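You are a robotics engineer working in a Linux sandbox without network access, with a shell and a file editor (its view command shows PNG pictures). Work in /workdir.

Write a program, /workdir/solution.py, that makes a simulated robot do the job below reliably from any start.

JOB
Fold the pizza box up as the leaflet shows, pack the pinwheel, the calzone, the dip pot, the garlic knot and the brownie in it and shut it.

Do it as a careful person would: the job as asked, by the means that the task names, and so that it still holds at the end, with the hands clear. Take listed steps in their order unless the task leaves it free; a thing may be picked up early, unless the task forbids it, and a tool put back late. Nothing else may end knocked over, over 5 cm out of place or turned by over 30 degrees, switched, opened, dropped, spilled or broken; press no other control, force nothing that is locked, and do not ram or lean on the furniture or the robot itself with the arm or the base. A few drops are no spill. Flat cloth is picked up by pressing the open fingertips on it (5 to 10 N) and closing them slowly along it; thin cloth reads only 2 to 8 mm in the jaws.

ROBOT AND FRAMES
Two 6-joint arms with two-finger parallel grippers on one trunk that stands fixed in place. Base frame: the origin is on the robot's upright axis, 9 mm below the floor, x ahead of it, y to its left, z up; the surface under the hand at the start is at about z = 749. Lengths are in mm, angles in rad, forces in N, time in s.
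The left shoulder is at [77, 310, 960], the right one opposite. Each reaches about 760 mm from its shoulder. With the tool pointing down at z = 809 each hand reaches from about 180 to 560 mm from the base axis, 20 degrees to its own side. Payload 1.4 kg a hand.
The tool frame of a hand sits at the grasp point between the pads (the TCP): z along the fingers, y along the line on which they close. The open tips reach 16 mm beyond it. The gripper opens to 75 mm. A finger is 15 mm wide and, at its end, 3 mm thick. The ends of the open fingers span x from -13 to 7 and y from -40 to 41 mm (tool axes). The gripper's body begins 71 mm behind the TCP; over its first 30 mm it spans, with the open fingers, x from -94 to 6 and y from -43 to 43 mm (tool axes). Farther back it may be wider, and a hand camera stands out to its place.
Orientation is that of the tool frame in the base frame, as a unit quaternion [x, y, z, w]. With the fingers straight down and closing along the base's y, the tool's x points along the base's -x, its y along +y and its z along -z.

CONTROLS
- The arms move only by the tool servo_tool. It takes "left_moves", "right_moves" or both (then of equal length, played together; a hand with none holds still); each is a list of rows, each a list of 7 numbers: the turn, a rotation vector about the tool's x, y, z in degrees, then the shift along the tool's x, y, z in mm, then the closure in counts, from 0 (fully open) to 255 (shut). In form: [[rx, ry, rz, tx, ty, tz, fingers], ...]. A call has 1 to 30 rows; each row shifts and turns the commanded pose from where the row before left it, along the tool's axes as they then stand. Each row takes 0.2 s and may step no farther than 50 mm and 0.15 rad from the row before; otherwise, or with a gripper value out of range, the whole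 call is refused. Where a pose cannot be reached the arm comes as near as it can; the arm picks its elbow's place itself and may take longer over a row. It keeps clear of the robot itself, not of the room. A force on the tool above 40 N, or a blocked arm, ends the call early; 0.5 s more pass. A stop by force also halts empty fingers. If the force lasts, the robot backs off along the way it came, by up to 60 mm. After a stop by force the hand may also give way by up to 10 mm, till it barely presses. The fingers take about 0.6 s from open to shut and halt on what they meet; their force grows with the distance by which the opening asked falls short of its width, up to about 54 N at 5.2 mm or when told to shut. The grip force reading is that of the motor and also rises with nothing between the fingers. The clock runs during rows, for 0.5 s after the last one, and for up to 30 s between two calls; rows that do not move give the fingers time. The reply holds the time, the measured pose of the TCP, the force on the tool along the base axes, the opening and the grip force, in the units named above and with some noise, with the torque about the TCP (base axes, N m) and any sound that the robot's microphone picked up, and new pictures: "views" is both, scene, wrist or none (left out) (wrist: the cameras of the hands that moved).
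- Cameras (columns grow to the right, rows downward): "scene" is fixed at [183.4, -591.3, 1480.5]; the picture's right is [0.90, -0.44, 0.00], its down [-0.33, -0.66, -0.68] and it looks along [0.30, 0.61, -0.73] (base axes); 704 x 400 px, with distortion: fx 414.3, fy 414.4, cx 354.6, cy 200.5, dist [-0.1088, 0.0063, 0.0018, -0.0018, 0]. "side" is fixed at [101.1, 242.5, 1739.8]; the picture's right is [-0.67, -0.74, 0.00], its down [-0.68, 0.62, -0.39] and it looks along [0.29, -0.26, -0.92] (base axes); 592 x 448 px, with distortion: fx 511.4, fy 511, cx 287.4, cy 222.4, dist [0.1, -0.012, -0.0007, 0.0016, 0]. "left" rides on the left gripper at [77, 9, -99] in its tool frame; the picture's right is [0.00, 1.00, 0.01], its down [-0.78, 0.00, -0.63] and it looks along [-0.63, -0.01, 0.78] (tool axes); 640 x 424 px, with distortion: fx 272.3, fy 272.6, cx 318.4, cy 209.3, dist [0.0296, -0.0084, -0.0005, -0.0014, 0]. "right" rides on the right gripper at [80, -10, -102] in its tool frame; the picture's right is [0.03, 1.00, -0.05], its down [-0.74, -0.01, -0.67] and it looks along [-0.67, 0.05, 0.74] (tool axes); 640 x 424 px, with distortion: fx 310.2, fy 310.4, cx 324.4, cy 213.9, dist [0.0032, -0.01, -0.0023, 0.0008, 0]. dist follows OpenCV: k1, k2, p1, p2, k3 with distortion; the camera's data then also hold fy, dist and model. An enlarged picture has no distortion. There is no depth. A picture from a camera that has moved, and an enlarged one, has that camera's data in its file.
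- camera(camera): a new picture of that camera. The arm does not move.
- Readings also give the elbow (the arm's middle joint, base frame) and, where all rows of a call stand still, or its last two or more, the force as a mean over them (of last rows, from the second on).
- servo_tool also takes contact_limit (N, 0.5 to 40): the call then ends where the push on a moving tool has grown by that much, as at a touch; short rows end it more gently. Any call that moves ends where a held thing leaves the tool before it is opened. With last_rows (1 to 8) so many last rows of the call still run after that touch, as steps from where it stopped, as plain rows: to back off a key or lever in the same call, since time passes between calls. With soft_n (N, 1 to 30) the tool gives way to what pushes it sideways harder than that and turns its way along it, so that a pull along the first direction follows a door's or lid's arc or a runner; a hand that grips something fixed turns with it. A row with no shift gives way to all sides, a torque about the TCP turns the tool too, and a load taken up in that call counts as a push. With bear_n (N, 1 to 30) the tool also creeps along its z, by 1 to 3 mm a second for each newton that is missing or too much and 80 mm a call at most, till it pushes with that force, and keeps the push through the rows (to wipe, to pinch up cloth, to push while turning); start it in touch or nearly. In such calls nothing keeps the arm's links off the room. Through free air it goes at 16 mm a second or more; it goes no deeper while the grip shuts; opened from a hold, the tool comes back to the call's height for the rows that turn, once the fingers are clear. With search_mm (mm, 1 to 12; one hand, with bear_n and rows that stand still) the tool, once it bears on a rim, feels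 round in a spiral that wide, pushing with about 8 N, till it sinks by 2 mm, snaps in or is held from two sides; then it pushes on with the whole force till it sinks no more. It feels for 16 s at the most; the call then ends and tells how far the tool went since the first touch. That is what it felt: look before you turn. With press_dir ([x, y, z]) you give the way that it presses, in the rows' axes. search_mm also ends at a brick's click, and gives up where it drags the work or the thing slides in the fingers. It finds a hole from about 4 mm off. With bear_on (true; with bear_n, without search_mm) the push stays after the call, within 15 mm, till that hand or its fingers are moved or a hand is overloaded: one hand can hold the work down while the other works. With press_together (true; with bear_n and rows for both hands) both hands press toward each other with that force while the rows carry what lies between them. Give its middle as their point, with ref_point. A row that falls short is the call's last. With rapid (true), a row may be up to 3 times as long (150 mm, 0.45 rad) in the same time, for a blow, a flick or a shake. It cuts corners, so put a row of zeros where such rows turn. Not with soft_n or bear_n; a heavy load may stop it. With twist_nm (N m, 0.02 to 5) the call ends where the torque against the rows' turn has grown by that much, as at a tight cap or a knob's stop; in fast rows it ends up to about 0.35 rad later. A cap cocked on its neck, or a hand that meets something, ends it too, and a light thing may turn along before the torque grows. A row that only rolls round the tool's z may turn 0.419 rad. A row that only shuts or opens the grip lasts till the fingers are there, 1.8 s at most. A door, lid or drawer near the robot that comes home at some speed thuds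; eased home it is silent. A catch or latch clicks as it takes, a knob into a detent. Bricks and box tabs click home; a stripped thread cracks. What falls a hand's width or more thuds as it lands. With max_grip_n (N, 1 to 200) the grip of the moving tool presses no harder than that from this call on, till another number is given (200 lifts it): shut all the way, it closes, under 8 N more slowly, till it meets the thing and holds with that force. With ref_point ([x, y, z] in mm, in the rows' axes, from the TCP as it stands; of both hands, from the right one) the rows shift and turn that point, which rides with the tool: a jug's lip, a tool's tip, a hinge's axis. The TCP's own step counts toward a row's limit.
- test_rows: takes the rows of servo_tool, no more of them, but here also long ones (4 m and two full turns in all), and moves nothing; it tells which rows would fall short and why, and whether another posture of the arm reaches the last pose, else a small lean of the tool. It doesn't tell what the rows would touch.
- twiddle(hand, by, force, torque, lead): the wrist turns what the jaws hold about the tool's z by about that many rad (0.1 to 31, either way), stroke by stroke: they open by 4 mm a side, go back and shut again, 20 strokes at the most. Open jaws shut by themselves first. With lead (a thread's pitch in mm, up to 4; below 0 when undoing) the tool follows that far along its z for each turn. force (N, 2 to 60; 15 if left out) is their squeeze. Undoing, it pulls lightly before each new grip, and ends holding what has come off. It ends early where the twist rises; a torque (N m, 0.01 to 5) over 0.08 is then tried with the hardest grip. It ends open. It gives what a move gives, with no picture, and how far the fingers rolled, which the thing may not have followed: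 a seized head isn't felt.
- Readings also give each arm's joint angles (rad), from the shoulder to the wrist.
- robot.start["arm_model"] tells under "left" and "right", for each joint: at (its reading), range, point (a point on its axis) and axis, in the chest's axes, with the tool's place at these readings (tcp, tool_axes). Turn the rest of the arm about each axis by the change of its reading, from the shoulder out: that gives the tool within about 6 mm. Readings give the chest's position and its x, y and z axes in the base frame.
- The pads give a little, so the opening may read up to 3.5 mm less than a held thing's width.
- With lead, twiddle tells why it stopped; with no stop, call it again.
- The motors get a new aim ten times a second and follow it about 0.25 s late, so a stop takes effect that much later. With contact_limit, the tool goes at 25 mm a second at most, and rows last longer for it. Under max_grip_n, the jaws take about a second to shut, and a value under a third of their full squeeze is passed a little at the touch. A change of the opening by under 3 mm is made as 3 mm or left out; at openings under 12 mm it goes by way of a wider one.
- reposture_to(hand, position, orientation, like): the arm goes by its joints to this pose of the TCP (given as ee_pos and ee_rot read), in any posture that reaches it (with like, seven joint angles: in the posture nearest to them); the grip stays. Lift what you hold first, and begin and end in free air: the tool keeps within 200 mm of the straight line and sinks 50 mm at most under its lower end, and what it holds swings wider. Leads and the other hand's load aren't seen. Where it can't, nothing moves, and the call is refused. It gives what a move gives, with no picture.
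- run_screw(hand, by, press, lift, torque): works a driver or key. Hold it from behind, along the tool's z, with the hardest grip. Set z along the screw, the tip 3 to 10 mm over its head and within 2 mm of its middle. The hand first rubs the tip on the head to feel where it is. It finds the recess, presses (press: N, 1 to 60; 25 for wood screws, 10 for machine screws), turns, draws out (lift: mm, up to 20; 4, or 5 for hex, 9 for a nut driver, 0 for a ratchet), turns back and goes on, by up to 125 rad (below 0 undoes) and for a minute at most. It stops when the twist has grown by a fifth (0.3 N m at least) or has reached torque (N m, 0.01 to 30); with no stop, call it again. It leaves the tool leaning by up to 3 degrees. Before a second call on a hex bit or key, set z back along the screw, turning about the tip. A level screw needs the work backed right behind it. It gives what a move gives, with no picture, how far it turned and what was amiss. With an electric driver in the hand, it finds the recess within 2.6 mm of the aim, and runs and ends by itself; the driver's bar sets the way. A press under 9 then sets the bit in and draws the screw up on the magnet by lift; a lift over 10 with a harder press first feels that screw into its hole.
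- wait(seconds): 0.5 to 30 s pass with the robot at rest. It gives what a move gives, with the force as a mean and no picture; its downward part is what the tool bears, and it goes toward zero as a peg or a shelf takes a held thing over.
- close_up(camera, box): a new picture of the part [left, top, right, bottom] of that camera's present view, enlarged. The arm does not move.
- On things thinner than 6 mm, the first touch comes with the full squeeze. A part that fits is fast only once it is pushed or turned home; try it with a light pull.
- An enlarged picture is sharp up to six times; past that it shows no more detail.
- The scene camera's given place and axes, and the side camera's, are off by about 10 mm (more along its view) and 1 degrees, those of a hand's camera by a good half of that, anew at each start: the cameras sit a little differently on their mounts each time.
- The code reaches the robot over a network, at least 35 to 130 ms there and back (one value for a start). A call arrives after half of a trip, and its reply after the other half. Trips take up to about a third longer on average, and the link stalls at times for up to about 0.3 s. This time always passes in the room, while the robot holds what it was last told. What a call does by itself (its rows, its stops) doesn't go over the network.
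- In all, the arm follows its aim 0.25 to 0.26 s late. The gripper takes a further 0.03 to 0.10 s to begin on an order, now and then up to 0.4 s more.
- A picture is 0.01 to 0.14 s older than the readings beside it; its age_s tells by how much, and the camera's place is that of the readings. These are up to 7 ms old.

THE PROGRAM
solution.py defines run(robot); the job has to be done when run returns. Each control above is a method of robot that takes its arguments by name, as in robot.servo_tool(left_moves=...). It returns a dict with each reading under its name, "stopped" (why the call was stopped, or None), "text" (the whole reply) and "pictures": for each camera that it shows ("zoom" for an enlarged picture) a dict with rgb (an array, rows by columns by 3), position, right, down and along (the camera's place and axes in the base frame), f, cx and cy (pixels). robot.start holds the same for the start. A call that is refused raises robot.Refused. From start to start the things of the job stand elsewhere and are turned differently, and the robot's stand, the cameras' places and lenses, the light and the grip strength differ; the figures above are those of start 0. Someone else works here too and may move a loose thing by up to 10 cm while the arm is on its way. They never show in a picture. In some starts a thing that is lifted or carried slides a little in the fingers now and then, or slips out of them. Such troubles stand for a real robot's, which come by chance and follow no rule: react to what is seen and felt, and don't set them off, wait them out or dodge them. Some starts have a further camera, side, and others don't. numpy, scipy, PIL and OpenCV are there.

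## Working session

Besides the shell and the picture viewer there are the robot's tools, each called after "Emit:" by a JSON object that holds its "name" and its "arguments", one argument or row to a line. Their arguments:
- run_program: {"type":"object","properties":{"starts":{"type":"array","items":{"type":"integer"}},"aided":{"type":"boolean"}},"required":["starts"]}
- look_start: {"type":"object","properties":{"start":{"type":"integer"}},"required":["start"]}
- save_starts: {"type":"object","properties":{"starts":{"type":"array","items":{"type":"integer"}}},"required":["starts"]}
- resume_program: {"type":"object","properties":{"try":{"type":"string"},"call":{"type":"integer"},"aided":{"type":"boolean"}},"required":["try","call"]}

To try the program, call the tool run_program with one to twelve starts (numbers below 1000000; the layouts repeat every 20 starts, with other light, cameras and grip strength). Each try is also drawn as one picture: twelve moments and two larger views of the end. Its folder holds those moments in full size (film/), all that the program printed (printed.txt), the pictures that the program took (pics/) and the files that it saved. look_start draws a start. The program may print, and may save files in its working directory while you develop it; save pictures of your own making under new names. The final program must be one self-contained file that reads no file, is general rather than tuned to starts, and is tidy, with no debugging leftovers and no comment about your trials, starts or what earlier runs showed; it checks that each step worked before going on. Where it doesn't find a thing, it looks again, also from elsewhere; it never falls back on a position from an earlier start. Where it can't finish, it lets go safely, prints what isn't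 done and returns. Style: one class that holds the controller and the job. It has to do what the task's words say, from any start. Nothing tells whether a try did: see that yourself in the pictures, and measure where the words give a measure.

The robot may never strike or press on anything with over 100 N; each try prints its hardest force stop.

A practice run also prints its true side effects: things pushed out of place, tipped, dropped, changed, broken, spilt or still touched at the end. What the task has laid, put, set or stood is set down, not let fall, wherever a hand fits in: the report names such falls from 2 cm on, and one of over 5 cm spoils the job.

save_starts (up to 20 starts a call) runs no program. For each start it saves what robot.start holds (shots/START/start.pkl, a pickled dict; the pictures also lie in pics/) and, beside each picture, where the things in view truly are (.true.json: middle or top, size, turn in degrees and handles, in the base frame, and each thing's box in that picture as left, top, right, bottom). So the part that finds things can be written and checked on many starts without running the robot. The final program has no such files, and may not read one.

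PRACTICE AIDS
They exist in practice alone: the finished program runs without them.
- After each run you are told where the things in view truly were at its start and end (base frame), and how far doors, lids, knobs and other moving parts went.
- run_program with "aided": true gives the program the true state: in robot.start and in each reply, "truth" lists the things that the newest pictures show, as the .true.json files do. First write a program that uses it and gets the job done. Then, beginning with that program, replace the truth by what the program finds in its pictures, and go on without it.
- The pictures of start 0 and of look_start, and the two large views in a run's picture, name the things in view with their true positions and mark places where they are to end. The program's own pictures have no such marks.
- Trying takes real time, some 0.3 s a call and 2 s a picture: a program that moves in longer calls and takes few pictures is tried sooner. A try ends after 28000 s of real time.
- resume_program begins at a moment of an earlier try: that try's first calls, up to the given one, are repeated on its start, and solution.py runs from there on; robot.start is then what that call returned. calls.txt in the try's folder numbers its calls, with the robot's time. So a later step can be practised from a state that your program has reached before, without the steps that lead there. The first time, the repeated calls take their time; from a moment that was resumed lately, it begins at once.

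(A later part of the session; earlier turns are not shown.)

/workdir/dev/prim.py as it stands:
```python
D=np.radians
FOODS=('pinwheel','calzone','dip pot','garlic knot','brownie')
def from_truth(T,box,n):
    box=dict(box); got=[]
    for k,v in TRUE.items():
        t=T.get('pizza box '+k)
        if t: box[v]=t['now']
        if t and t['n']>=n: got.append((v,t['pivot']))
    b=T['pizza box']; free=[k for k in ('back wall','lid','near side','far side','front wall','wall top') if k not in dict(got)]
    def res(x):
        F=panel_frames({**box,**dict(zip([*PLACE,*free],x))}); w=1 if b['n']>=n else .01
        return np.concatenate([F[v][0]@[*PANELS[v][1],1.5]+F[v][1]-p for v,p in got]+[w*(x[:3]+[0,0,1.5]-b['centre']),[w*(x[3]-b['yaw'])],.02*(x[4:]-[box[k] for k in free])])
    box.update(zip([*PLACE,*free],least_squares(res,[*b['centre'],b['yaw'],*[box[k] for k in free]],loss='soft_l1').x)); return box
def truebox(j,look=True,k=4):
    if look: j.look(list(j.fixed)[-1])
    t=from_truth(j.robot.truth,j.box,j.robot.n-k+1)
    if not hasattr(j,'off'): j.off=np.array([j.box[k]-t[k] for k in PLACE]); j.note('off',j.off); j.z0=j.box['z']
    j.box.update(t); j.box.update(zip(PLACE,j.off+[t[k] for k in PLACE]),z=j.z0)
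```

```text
truly, at the start (base frame, mm): pizza box middle [383.0, -59.0, 747.0], turned 12.0 degrees; pinwheel middle [586.0, -40.0, 760.0], turned 178.0 degrees; pizza box inside top [382.0, -58.0, 749.0], turned 12.0 degrees; calzone middle [582.0, 59.0, 760.0], turned -97.0 degrees; dip pot middle [580.0, 137.0, 760.0], turned -97.0 degrees; garlic knot middle [595.0, -198.0, 762.0], turned -100.0 degrees; brownie middle [593.0, -118.0, 760.0], turned 112.0 degrees; pizza box lid middle [332.0, 185.0, 747.0], turned to 0.0 degrees (shut 90.0, open 0.0); pizza box back wall middle [357.0, 65.0, 747.0], turned to -0.0 degrees (shut 90.0, open 0.0); pizza box left lid wing middle [222.0, 166.0, 747.0], turned to 0.0 degrees (shut 90.0, open 0.0); pizza box left back ear middle [238.0, 40.0, 747.0], turned to 0.0 degrees (shut 90.0, open 0.0); pizza box right lid wing middle [442.0, 211.0, 747.0], turned to 0.0 degrees (shut 90.0, open 0.0); pizza box lid flap middle [309.0, 300.0, 747.0], turned to 0.0 degrees (shut 90.0, open 0.0); pizza box left front ear middle [289.0, -209.0, 747.0], turned to -0.0 degrees (shut 90.0, open 0.0); pizza box right back ear middle [477.0, 89.0, 747.0], turned to 0.0 degrees (shut 90.0, open 0.0); pizza box left side middle [263.0, -84.0, 747.0], turned to 0.0 degrees (shut 90.0, open 0.0)
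truly, at the end (base frame, mm): pizza box middle [368.0, -144.0, 747.0], turned 4.0 degrees; pinwheel middle [425.0, -190.0, 759.0], turned 134.0 degrees; pizza box inside top [368.0, -143.0, 749.0], turned 4.0 degrees; calzone middle [322.0, -188.0, 760.0], turned -110.0 degrees; dip pot middle [317.0, -92.0, 759.0], turned -71.0 degrees; garlic knot middle [424.0, -85.0, 761.0], turned -60.0 degrees; brownie middle [381.0, -129.0, 759.0], turned 94.0 degrees; pizza box left front ear middle [308.0, -247.0, 773.0], turned to 89.6 degrees (shut 90.0, open 0.0)
truly, parts that move: pizza box lid turns from 90 (shut) to 0 (open) degrees: 0 at the start, -1.8 to 94.3 on the way, 94.3 at the end; pizza box back wall turns from 90 (shut) to 0 (open) degrees: -0 at the start, -1.2 to 90.5 on the way, 87.6 at the end; pizza box left lid wing turns from 90 (shut) to 0 (open) degrees: 0 at the start, -0.8 to 154.3 on the way, 89.6 at the end; pizza box left back ear turns from 90 (shut) to 0 (open) degrees: 0 at the start, -61.1 to 155.4 on the way, 89.5 at the end; pizza box right lid wing turns from 90 (shut) to 0 (open) degrees: 0 at the start, -1.6 to 153.9 on the way, 89 at the end; pizza box lid flap turns from 90 (shut) to 0 (open) degrees: 0 at the start, -19.7 to 126.1 on the way, 85.5 at the end; pizza box left front ear turns from 90 (shut) to 0 (open) degrees: -0 at the start, -61.1 to 159.4 on the way, 89.6 at the end; pizza box right back ear turns from 90 (shut) to 0 (open) degrees: 0 at the start, -74.3 to 160.1 on the way, 89.5 at the end
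The box is folded, packed and shut.

start 39: the program ran to its end; ended at 3057 s after 2752 calls; force stops 1, the hardest at 40 N; side effects: none; picture: runs/070_start39/film.png
truly, at the start (base frame, mm): pizza box middle [330.0, -159.0, 748.0], turned 6.0 degrees; pinwheel middle [543.0, -196.0, 761.0], turned 123.0 degrees; pizza box inside top [330.0, -157.0, 750.0], turned 6.0 degrees; calzone middle [538.0, 80.0, 762.0], turned -42.0 degrees; dip pot middle [509.0, -31.0, 762.0], turned -71.0 degrees; garlic knot middle [511.0, -106.0, 762.0], turned -92.0 degrees; brownie middle [510.0, 176.0, 763.0], turned 97.0 degrees; pizza box right side middle [452.0, -147.0, 748.0], turned to 0.0 degrees (shut 90.0, open 0.0); pizza box front wall middle [343.0, -285.0, 748.0], turned to -0.0 degrees (shut 90.0, open 0.0); pizza box wall top middle [346.0, -314.0, 748.0], turned to -0.0 degrees (shut 90.0, open 0.0); pizza box right front ear middle [464.0, -274.0, 748.0], turned to -0.0 degrees (shut 90.0, open 0.0); pizza box left side middle [209.0, -171.0, 748.0], turned to 0.0 degrees (shut 90.0, open 0.0); pizza box back wall middle [318.0, -32.0, 748.0], turned to -0.0 degrees (shut 90.0, open 0.0); pizza box inner wall middle [348.0, -342.0, 748.0], turned to 0.0 degrees (shut 90.0, open 0.0); pizza box left front ear middle [221.0, -298.0, 748.0], turned to -0.0 degrees (shut 90.0, open 0.0); pizza box right back ear middle [439.0, -21.0, 748.0], turned to 0.0 degrees (shut 90.0, open 0.0)
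truly, at the end (base frame, mm): pizza box middle [349.0, -178.0, 748.0], turned 5.0 degrees; pinwheel middle [295.0, -247.0, 759.0], turned 62.0 degrees; pizza box inside top [348.0, -176.0, 750.0], turned 5.0 degrees; calzone middle [299.0, -197.0, 761.0], turned 6.0 degrees; dip pot middle [413.0, -233.0, 761.0], turned -57.0 degrees; garlic knot middle [405.0, -186.0, 762.0], turned -69.0 degrees; brownie middle [355.0, -234.0, 762.0], turned 5.0 degrees; pizza box left front ear middle [289.0, -281.0, 774.0], turned to 89.6 degrees (shut 90.0, open 0.0); pizza box wall top middle [357.0, -276.0, 800.0], turned to 81.9 degrees (shut 90.0, open 0.0); pizza box lid flap middle [356.0, -267.0, 789.0], turned to 89.4 degrees (shut 90.0, open 0.0); pizza box front wall middle [357.0, -279.0, 774.0], turned to 89.5 degrees (shut 90.0, open 0.0); pizza box inner wall middle [357.0, -272.0, 775.0], turned to 97.2 degrees (shut 90.0, open 0.0); pizza box right front ear middle [424.0, -270.0, 774.0], turned to 89.6 degrees (shut 90.0, open 0.0); pizza box left lid wing middle [256.0, -183.0, 785.0], turned to 87.7 degrees (shut 90.0, open 0.0); pizza box left side middle [252.0, -186.0, 774.0], turned to 89.0 degrees (shut 90.0, open 0.0); pizza box lid middle [348.0, -170.0, 805.0], turned to 89.5 degrees (shut 90.0, open 0.0)
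truly, parts that move: pizza box right side turns from 90 (shut) to 0 (open) degrees: 0 at the start, 0 to 146.2 on the way, 89.1 at the end; pizza box front wall turns from 90 (shut) to 0 (open) degrees: -0 at the start, -0.4 to 90.6 on the way, 89.5 at the end; pizza box wall top turns from 90 (shut) to 0 (open) degrees: -0 at the start, -0 to 98.5 on the way, 81.9 at the end; pizza box right front ear turns from 90 (shut) to 0 (open) degrees: -0 at the start, -27.7 to 157.5 on the way, 89.6 at the end; pizza box left side turns from 90 (shut) to 0 (open) degrees: 0 at the start, 0 to 149.4 on the way, 89 at the end; pizza box back wall turns from 90 (shut) to 0 (open) degrees: -0 at the start, -0.6 to 90.5 on the way, 87.3 at the end; pizza box inner wall turns from 90 (shut) to 0 (open) degrees: 0 at the start, 0 to 104.9 on the way, 97.2 at the end; pizza box left front ear turns from 90 (shut) to 0 (open) degrees: -0 at the start, -39.2 to 158.9 on the way, 89.6 at the end
Could not shut the box: the lid does not stay shut
The box is folded, packed and shut.
```

```bash
cd /workdir && ls && ls runs 2>/dev/null | tail -20; wc -l src/*; cat last.sh; cat build.py
```

```text
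build.py
dev
last.sh
mont.py
old
pics
runs
sets
shots
solution.py
src
start0
068_start13
068_start15
068_start2
068_start3
068_start4
068_start6
068_start8
069_start11
070_start21
070_start25
070_start27
070_start28
070_start29
070_start31
070_start34
070_start35
070_start36
070_start37
070_start38
070_start39
   476 src/a_head.py
   276 src/b_routines.py
   289 src/c_motion.py
   248 src/d_calib.py
   129 src/e_vision.py
   124 src/f_track.py
    86 src/f_tray.py
   443 src/g_job.py
  2071 total
#!/bin/bash
# last.sh [run]: notes of a run (default newest)
d=$(ls -d /workdir/runs/$1/ 2>/dev/null | grep start || ls -d /workdir/runs/$1*/ | sort | tail -1); echo $d; cat $d/notes.txt | python3 -c "
import sys,re
o=''
for l in sys.stdin:
    m=re.search(r'insist \[(.*)\]',l)
    if m: o+=' '+','.join(m[1].split()) if ${I:-0} else ''
    else: print(re.sub(r' \d+s\]',']',l.rstrip()).replace(' w75.0 g0','').replace('r[0 0 0] ','')[:${W:-150}],o); o=''
"
"""build.py EXP [RUN MARK]: dev build.  build.py final: the final program."""
import sys,glob,pickle,base64,zlib,re
src=''.join(open(f).read() for f in sorted(glob.glob('/workdir/src/*.py')))
if sys.argv[1]=='final':
    src=''.join(l for l in src.splitlines(True) if not re.match(r'\s*self\.(note|keep|mark|tr|shot)\(',l))
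else:
    st=''
    if len(sys.argv)>2:
        d=sorted(glob.glob(f'/workdir/runs/{sys.argv[2]}*'))[0]; k=[e['state'] for e in pickle.load(open(d+'/log.pkl','rb')) if e['n']==int(sys.argv[3])][0] if sys.argv[3].isdigit() else pickle.load(open(d+'/kept.pkl','rb'))['mark '+sys.argv[3]]
        print('resume',d.split('/')[-1],'call',k['n']); st=base64.b64encode(zlib.compress(pickle.dumps(k))).decode()
    src+=f'\nSTATE={st!r}\n'+open('/workdir/dev/devrun.py').read()+open('/workdir/dev/prim.py').read()+open(f'/workdir/dev/{sys.argv[1]}.py').read()
compile(src,'solution.py','exec'); open('/workdir/solution.py','w').write(src)
```

```bash
cd /workdir && cat src/b_routines.py
```

```text
# Routines: lists of acts in the box frame. They are first checked for room, then performed.

def stop(point, axes, contact=TIP, force=NONE, torque=NONE):
    """The fingertip's pose and load when the tool's point contact is at point and exerts a force."""
    offset = axes @ (np.asarray(contact) - TIP)
    return point - offset, axes, np.asarray(force, float), torque + np.cross(offset, force) / 1000


def act(hand, opening, *stops, step=12, rest=0, squeeze=200, firm=0):
    """A hand goes through stops; with firm, it aims up to that much farther to get to each."""
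    return {"hand": hand, "opening": opening, "stops": stops, "step": step, "rest": rest,
            "squeeze": squeeze, "firm": firm}


def openers(routine):
    """For each hand in a routine its first act, cut down to the first stop."""
    return {part["hand"]: {**part, "stops": part["stops"][:1]} for part in reversed(routine)}


def arc(degrees):
    """The direction that rises from the box's front over the top to its back."""
    return rx(-degrees) @ -ALONG


def leaning(degrees):
    """Jaws along the box, the hand leaning toward its front."""
    return rx(degrees) @ facing(180)


def outward(hand, pitch=0.0):
    """Jaws across the box, the camera toward the hand's own end of it."""
    return facing(180 - 90 * SIDE[hand], pitch)


def pressed(hand, y, force, work):
    """Do work while the open fingertips of a hand pin the card to the table."""
    def tips(z, load=0.0):
        return stop((0, y, z), outward(hand, -35), (7, 0, 16), -load * UP)

    return [act(hand, OPEN, tips(90), tips(8), tips(3), tips(3, 3), tips(3, force / 2), tips(3, force), step=15),
            *work, act(hand, OPEN, tips(3, force / 2), tips(3), tips(10), tips(90), step=20)]


def gripping(hand, point, axes):
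    """Take hold of an upright wall from above."""
    return [act(hand, 56, stop(point + 75 * UP, axes), stop(point, axes), step=15, rest=1),
            act(hand, SHUT, rest=4)]


def releasing(hand, point, axes):
    return [act(hand, SHUT, stop(point, axes, force=3 * UP), rest=1),
            act(hand, 40, stop(point, axes), stop(point, axes), stop(point + 75 * UP, axes), step=20)]


def pinch_side(hand, name, box):
    """Start a flat side: one finger pins the base while the other presses on the side's edge and lifts it.

    The pad has little hold on an edge that lies on the table, so a first small pinch makes room for a second.
    """
    out = np.sign(PANELS[name][1][0])
    jaw, axis, y = np.sign(outward(hand)[0, 1] * out), -out * ALONG, 80 * SIDE[hand]

    def outer(z, load=0.0):
        return stop((157 * out, y, z), ry(4 * out) @ outward(hand), (1.5, 37.5 * jaw, 16), -load * UP)

    def inner(roll, load, moment=0.0, z=3.0):
        return stop((79.3 * out, y, z), ry(-roll * out) @ outward(hand), (1.5, (-33.5 if roll > 0 else -37.5) * jaw, 16),
                    -load * (UP + 0.15 * out * ACROSS), moment * axis)

    def pinch(top, opening):
        lift = (inner(roll, 20 - roll / 15, min(0.1, roll / 200)) for roll in np.arange(2.5, top + 1, 4.5))
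        return [act(hand, OPEN, outer(70), outer(5), outer(0, 1), rest=1),
                act(hand, OPEN, *(inner(-2.3, load, -0.3 - load / 140) for load in (5, 9, 15, 20)), step=3, rest=1),
                act(hand, opening, rest=4, squeeze=20), act(hand, opening, *lift, squeeze=20),
                act(hand, opening, inner(top, 10), inner(top, 4), inner(top, 0), inner(top, 0, z=9), squeeze=3),
                act(hand, OPEN, inner(top / 2, 0, z=45), outer(70))]

    return pressed(OTHER[hand], -92 * SIDE[hand], 18, pinch(25, 42) * int(box[name] < 6) + pinch(43, 28))


def fold_side(hand, name, box, top):
    """Bend a started side over to the angle top, from where it springs back to upright."""
    out, now = np.sign(PANELS[name][1][0]), min(box[name], 75)
    hinge, aside = np.array([96.5 * out, 55 * SIDE[hand], 1.5]), out * ACROSS
    contact = (7, 37.5 * np.sign(outward(hand)[0, 1] * out), 16)

    def pad(angle, push=0.0, away=NONE):
        spoke, normal = rz(90 * out) @ arc(angle), rz(90 * out) @ arc(angle + 90)
        roll = ry(out * np.interp(angle, [50, 90], [10, 0]))
        point = 50.8 * spoke - roll @ UP * np.interp(angle, [20, 30, 90], [15, 20, 13]) if angle < 90 else 38 * spoke
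        force = push * unit(normal - UP * np.clip(angle / 8 - 17, 0, 1))
        return stop(hinge + point - 1.5 * normal + away, roll @ outward(hand, -25), contact, force)

    return pressed(OTHER[hand], -72 * SIDE[hand], 21, [
        act(hand, OPEN, pad(now, away=14 * aside + 60 * UP), pad(now, away=14 * aside), pad(now, away=-4 * aside)),
        act(hand, OPEN, *(pad(a, np.clip((a - box[name]) / 12, 0, 3.5), -4 * aside * (a < 60))
                          for a in np.arange(135, now + 3, -10)[::-1]), step=6, firm=30),
        act(hand, OPEN, pad(138, 5), pad(141, 7), pad(144, 10), *[pad(top, 14)] * 8, step=5, firm=35),
        act(hand, OPEN, pad(135, 4), *(pad(a) for a in (120, 100, 80, 65)), pad(65, away=60 * UP), step=15)])


def fold_ear(name, box, top):
    """Sweep an ear round its upright crease with the shut fingers while the other hand holds its side."""
    out, end = np.sign(PANELS[name][1])
    hand = "left" if end > 0 else "right"
    hold, axes = (FRONT_GRIP, leaning(0)) if locked(box) else (np.array([98 * out, -60 * end, 29]), outward(OTHER[hand], -33))

    def finger(angle, push=0.0, z=28.0):
        turn = rz((angle - 19) * out * end)
        return stop([96.5 * out, 98.2 * end, z] + turn @ (42 * end * ALONG), outward(hand, -26),
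                    force=rz(angle * out * end) @ (-push * out * ACROSS))

    start = box[name] - 16
    return [*gripping(OTHER[hand], hold, axes), act(OTHER[hand], SHUT, stop(hold, axes, force=-15 * UP)),
            act(hand, SHUT, finger(start, z=95), finger(start), step=15),
            act(hand, SHUT, *(finger(a, min(2, (a - start - 16) / 10)) for a in np.linspace(start + 20, top, 9)),
                *[finger(top, 2)] * 7, step=10, firm=25),
            act(hand, SHUT, *(finger(a) for a in np.linspace(top, 75, 5)), finger(75, z=95), step=16),
            *releasing(OTHER[hand], hold, axes)]


def side_grip(wall):
    """Where and how the left hand holds the far (1) or the near (-1) side."""
    return np.array([97.0 * wall, 30, 28]), outward("left", -20)


def raise_front(wall):
    """Lift the box by a side to get a finger under the front wall, and bend that up."""
    (hold, axes), foot = side_grip(wall), np.array([20.0 * wall, -101.5, 1.5])

    def under(point, push=NONE):
        return stop(foot + point, leaning(35), (1.5, -37.5, 15), push)

    return [*gripping("left", hold, axes),
            act("right", OPEN, under((0, -123, 90)), under((0, -123, -0.5)), step=15),
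            act("left", SHUT, stop(hold + 28 * UP, axes), step=8, rest=1),
            act("right", OPEN, under((0, -92, -0.5)), under(92 * arc(15)), step=8),
            act("left", SHUT, stop(hold, axes), stop(hold, axes, force=-15 * UP), step=8),
            act("right", OPEN, *(under(90 * arc(a), 1.5 * arc(a + 90)) for a in (30, 45, 60, 75, 88, 96)), step=10, rest=8),
            act("right", OPEN, *(under(90 * arc(a)) for a in (75, 60, 45)), under((0, -150, 70)), step=18),
            *releasing("left", hold, axes)]


def roll_front(wall, box):
    """Push the raised front wall upright and roll its top over the ears, so that it ends between the jaws.

    A top that is curled already is taken astride: one finger pushes the wall while the other presses the top down.
    """
    (hold, axes), back = side_grip(wall), (1.5, 39, 16)

    def behind(angle, push=0.0, away=NONE):
        point = [0, -105.5, -16.5] + 106.3 * arc(angle) + away
        return stop(point, leaning(np.interp(angle, [40, 70], [24, 10])), back, push * arc(angle + 90))

    def over(hinge, radius, angle, push):
        point = np.array([0, hinge, 52.6]) + radius * arc(angle) - 3 * arc(angle + 90)
        return stop(point, leaning(min(10, (255 - angle) / 3)), back, push * arc(angle + 90))

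    def astride(angle, push=0.0, away=NONE):
        point = [0, -103, 1.5] + 43 * arc(angle) + away
        return stop(point, leaning(np.interp(angle, [50, 70, 90], [38, 30, 10])), (1.5, -20, 16), push * arc(angle + 90))

    now = np.clip(box["front wall"], 33, 80)
    if box["wall top"] + box["inner wall"] < 70:
        work = [act("right", OPEN, behind(now, away=[0, -20, 40]), behind(now, away=[0, -20, 0]),
                    *(behind(a, 1.5 * (a > now + 10)) for a in np.linspace(now, 90, 5)), step=10),
                act("right", OPEN, *(over(-101.5, 39, a, 3.5) for a in (120, 150, 180, 200, 220)),
                    *(over(-94.6, 34, a, 4) for a in (225, 240, 255)), step=8, firm=2),
                act("right", OPEN, stop((0, -112, 14), leaning(0), force=-2 * UP), step=8, rest=1)]
    else:
        work = [act("right", 40, astride(now, away=[0, -16, 50]), astride(now, away=[0, -16, 0]), step=10),
                act("right", 40, *(astride(a, 2 * (a > now)) for a in np.linspace(now, 90, 5)),
                    *(stop((0, y, z), leaning(0), force=-3 * UP) for y, z in ((-84, 40), (-86, 30), (-89, 22), (-92, 15))),
                    step=8, firm=8)]
    return [*gripping("left", hold, axes), act("left", SHUT, stop(hold, axes, force=-15 * UP)),
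            *work, *releasing("left", hold, axes)]


def held(work):
    """Do work while the right hand holds the box by its front wall."""
    return [*gripping("right", FRONT_GRIP, leaning(0)),
            act("right", SHUT, stop(FRONT_GRIP, leaning(0), force=-8 * UP, torque=-0.1 * ACROSS)),
            *work, *releasing("right", FRONT_GRIP, leaning(0))]


def on_lid(wall, lid, along, outside=0.0, x=0.0):
    """A point on the lid, so far from its crease, at these angles of the back wall and the lid."""
    return [x, 101.5, 1.5] + 51.1 * arc(180 - wall) + along * arc(180 - wall - lid) + outside * arc(270 - wall - lid)


def raise_lid(box, x):
    """Tip the box to get a finger under the lid, then swing the back wall and the lid up."""
    def pad(point, opening=OPEN):
        return stop(point, leaning(-35), (1.5, opening / 2, 15))

    def swung(angles, opening):
        bends = [max(a - 90, min(a, box["lid"])) for a in angles]
        return [pad(on_lid(a - bend, bend, 205, x=x), opening) for a, bend in zip(angles, bends)]

    if box["back wall"] + box["lid"] < 8:
        work = [act("left", OPEN, pad((x, 405, 80)), pad((x, 405, 4)), step=15),
                act("right", SHUT, stop(FRONT_GRIP + 10 * UP, leaning(9), torque=0.1 * ACROSS), step=5, rest=1),
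                act("left", OPEN, pad((x, 364, 4)), *swung([10], OPEN), step=10),
                act("right", SHUT, stop(FRONT_GRIP, leaning(0), force=-10 * UP, torque=-0.12 * ACROSS), step=5)]
    else:
        work = [act("left", OPEN, pad((x, 470, 80)), pad((x, 470, 8)), pad((x, 364, 8)), step=15)]
    return held([*work, act("left", OPEN, *swung([25, 40, 55], OPEN), step=20),
                 act("left", 40, *swung([70, 90, 105, 118], 40), step=20, rest=20),
                 act("left", 40, *swung([105, 90, 70, 55], 40), pad(on_lid(48, 0, 290, x=x), 40), step=25)])


def fold_lid_edge(name, box, top, tilt):
    """Grip a wing or the flap of the raised lid and turn it round its crease; flatten a bent lid on the way."""
    out = np.sign(PANELS[name][1][0])
    point = np.array([120 * out, 305, 1.5] if out else [0, 362, 1.5])
    fingers = rz(-tilt * (out or -1)) @ -ALONG
    edge = np.cross(fingers, UP) * (out or 1)
    axes = np.stack([edge, np.cross(fingers, edge), fingers], 1)

    def jaws(angles, back=0.0, moment=0.0):
        turn, shift = panel_frames({**box, **dict.fromkeys(PLACE, 0.0), **dict(zip(names, angles))})[name]
        return stop(turn @ (point - back * fingers) + shift, turn @ axes, torque=moment * turn @ [*PANELS[name][2], 0])

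    names = (name, "back wall", "lid")
    now = [box[panel] for panel in names]
    bent, end = (top, 34 if out else 20, 8), (0.57 * top, 34 if out else 27, 8)
    flatten = np.linspace(now, (now[0], 45, -10), 8) if box["lid"] > 20 else [now]
    fold = np.linspace(flatten[-1], bent, 14)
    return [act("left", OPEN, jaws(now, 80), jaws(now), step=15, rest=1), act("left", SHUT, rest=4),
            act("left", SHUT, *map(jaws, flatten), *(jaws(a, 0, min(0.15, (a[0] - now[0]) / 130)) for a in fold), rest=20),
            act("left", SHUT, *map(jaws, np.linspace(bent, end, 6))),
            act("left", 45, jaws(end), jaws(end), jaws(end, 80), step=15)]


def shut_lid(box):
    """Swing the lid over; one finger pushes its flap in behind the front wall, the other presses it home."""
    def tip(point, lean, push=0.0, jaw=0.0, press=0.0):
        return stop(point, leaning(lean), (1.5, 17.5 * jaw, 15), push * ALONG - press * UP)

    def on_flap(gap, outside=3.0):
        bend = gap - box["flap"]
        return tip(on_lid(90, 90 - gap, 192.9) + 27 * arc(bend) + outside * arc(90 + bend), 40, jaw=-1)

    wall, lid = box["back wall"], box["lid"]
    behind = [tip(on_lid(wall, lid, 290, 50, 60) + 40 * UP, -60), tip(on_lid(wall, lid, 260, 50, 60), -65),
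              tip(on_lid(wall, lid, 170, 45, 50), -65)]
    rise = [tip(on_lid(a, lid, 190 - a * 2 / 3, 3, max(80 - a * 4 / 3, 0)), np.clip(a + lid - 132, -65, -45))
            for a in np.linspace(wall - 7, 90, 5)]
    tuck = [tip((0, y, z), 40, push, -1) for y, z, push in (
        (-101, 84, 2), (-97, 78, 3.5), (-94, 72, 4.5), (-89, 70, 5), (-85, 70, 5), (-82, 69, 5), (-82, 62, 5), (-83, 55, 4.5))]
    home = [tip((0, y, z), lean, push, 1, press) for y, z, lean, push, press in (
        (-59, 75, 28, 2, 0), (-62, 70, 15, 0, 1), (-63, 61, 4, 0, 2), (-63, 52, -3, 0, 3), (-63, 52, -3, 0, 5))]
    return [act("right", 35, tip((0, -135, 110), 20, jaw=1), tip((0, -120, 40), 35, jaw=1), tip((0, -105, 40), 35, jaw=1)),
            act("left", SHUT, *(behind if wall + lid < 75 else behind[2:]), *rise, step=18),
            act("left", SHUT, *(tip(on_lid(90, a, 130, 3), -45, -1) for a in np.linspace(lid + 8, 68, 7))),
            act("right", 35, tip((0, -150, 60), 35, jaw=1), tip((0, -150, 165), 40, jaw=1), on_flap(26, 15), step=15),
            act("right", 35, on_flap(26), on_flap(17), step=6),
            act("left", SHUT, tip((0, 20, 130), -45), tip((0, 125, 80), -10), tip((0, 120, 38), -10),
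                tip((0, 106, 38), -10), step=15),
            act("right", 35, *tuck, *home, *home[-1:] * 4, step=6, firm=12),
            act("right", 35, tip((0, -63, 58), 0, jaw=1), tip((0, -90, 130), 10, jaw=1), step=15),
            act("left", SHUT, tip((0, 130, 40), -10), tip((0, 200, 110), -20), step=20)]


def reaching(hand):
    """Reach into the four corners of the box."""
    return [act(hand, OPEN, *(stop((x, y, 8), facing(180 - 35 * SIDE[hand], -30)) for x in (-20, 50) for y in (-45, 45)))]


def sliding(x, force=0.0):
    """Set the shut fingertips of both hands on the card."""
    return [act(hand, SHUT, *(stop((x, y, z), facing(180 - turn * SIDE[hand], -12), force=-load * UP)
                              for z, load in ((90, 0), (8, 0), (4, 0), (4, force / 2), (4, force))), step=15)
            for hand, y, turn in (("left", 190, 45), ("right", -50, 70))]
```

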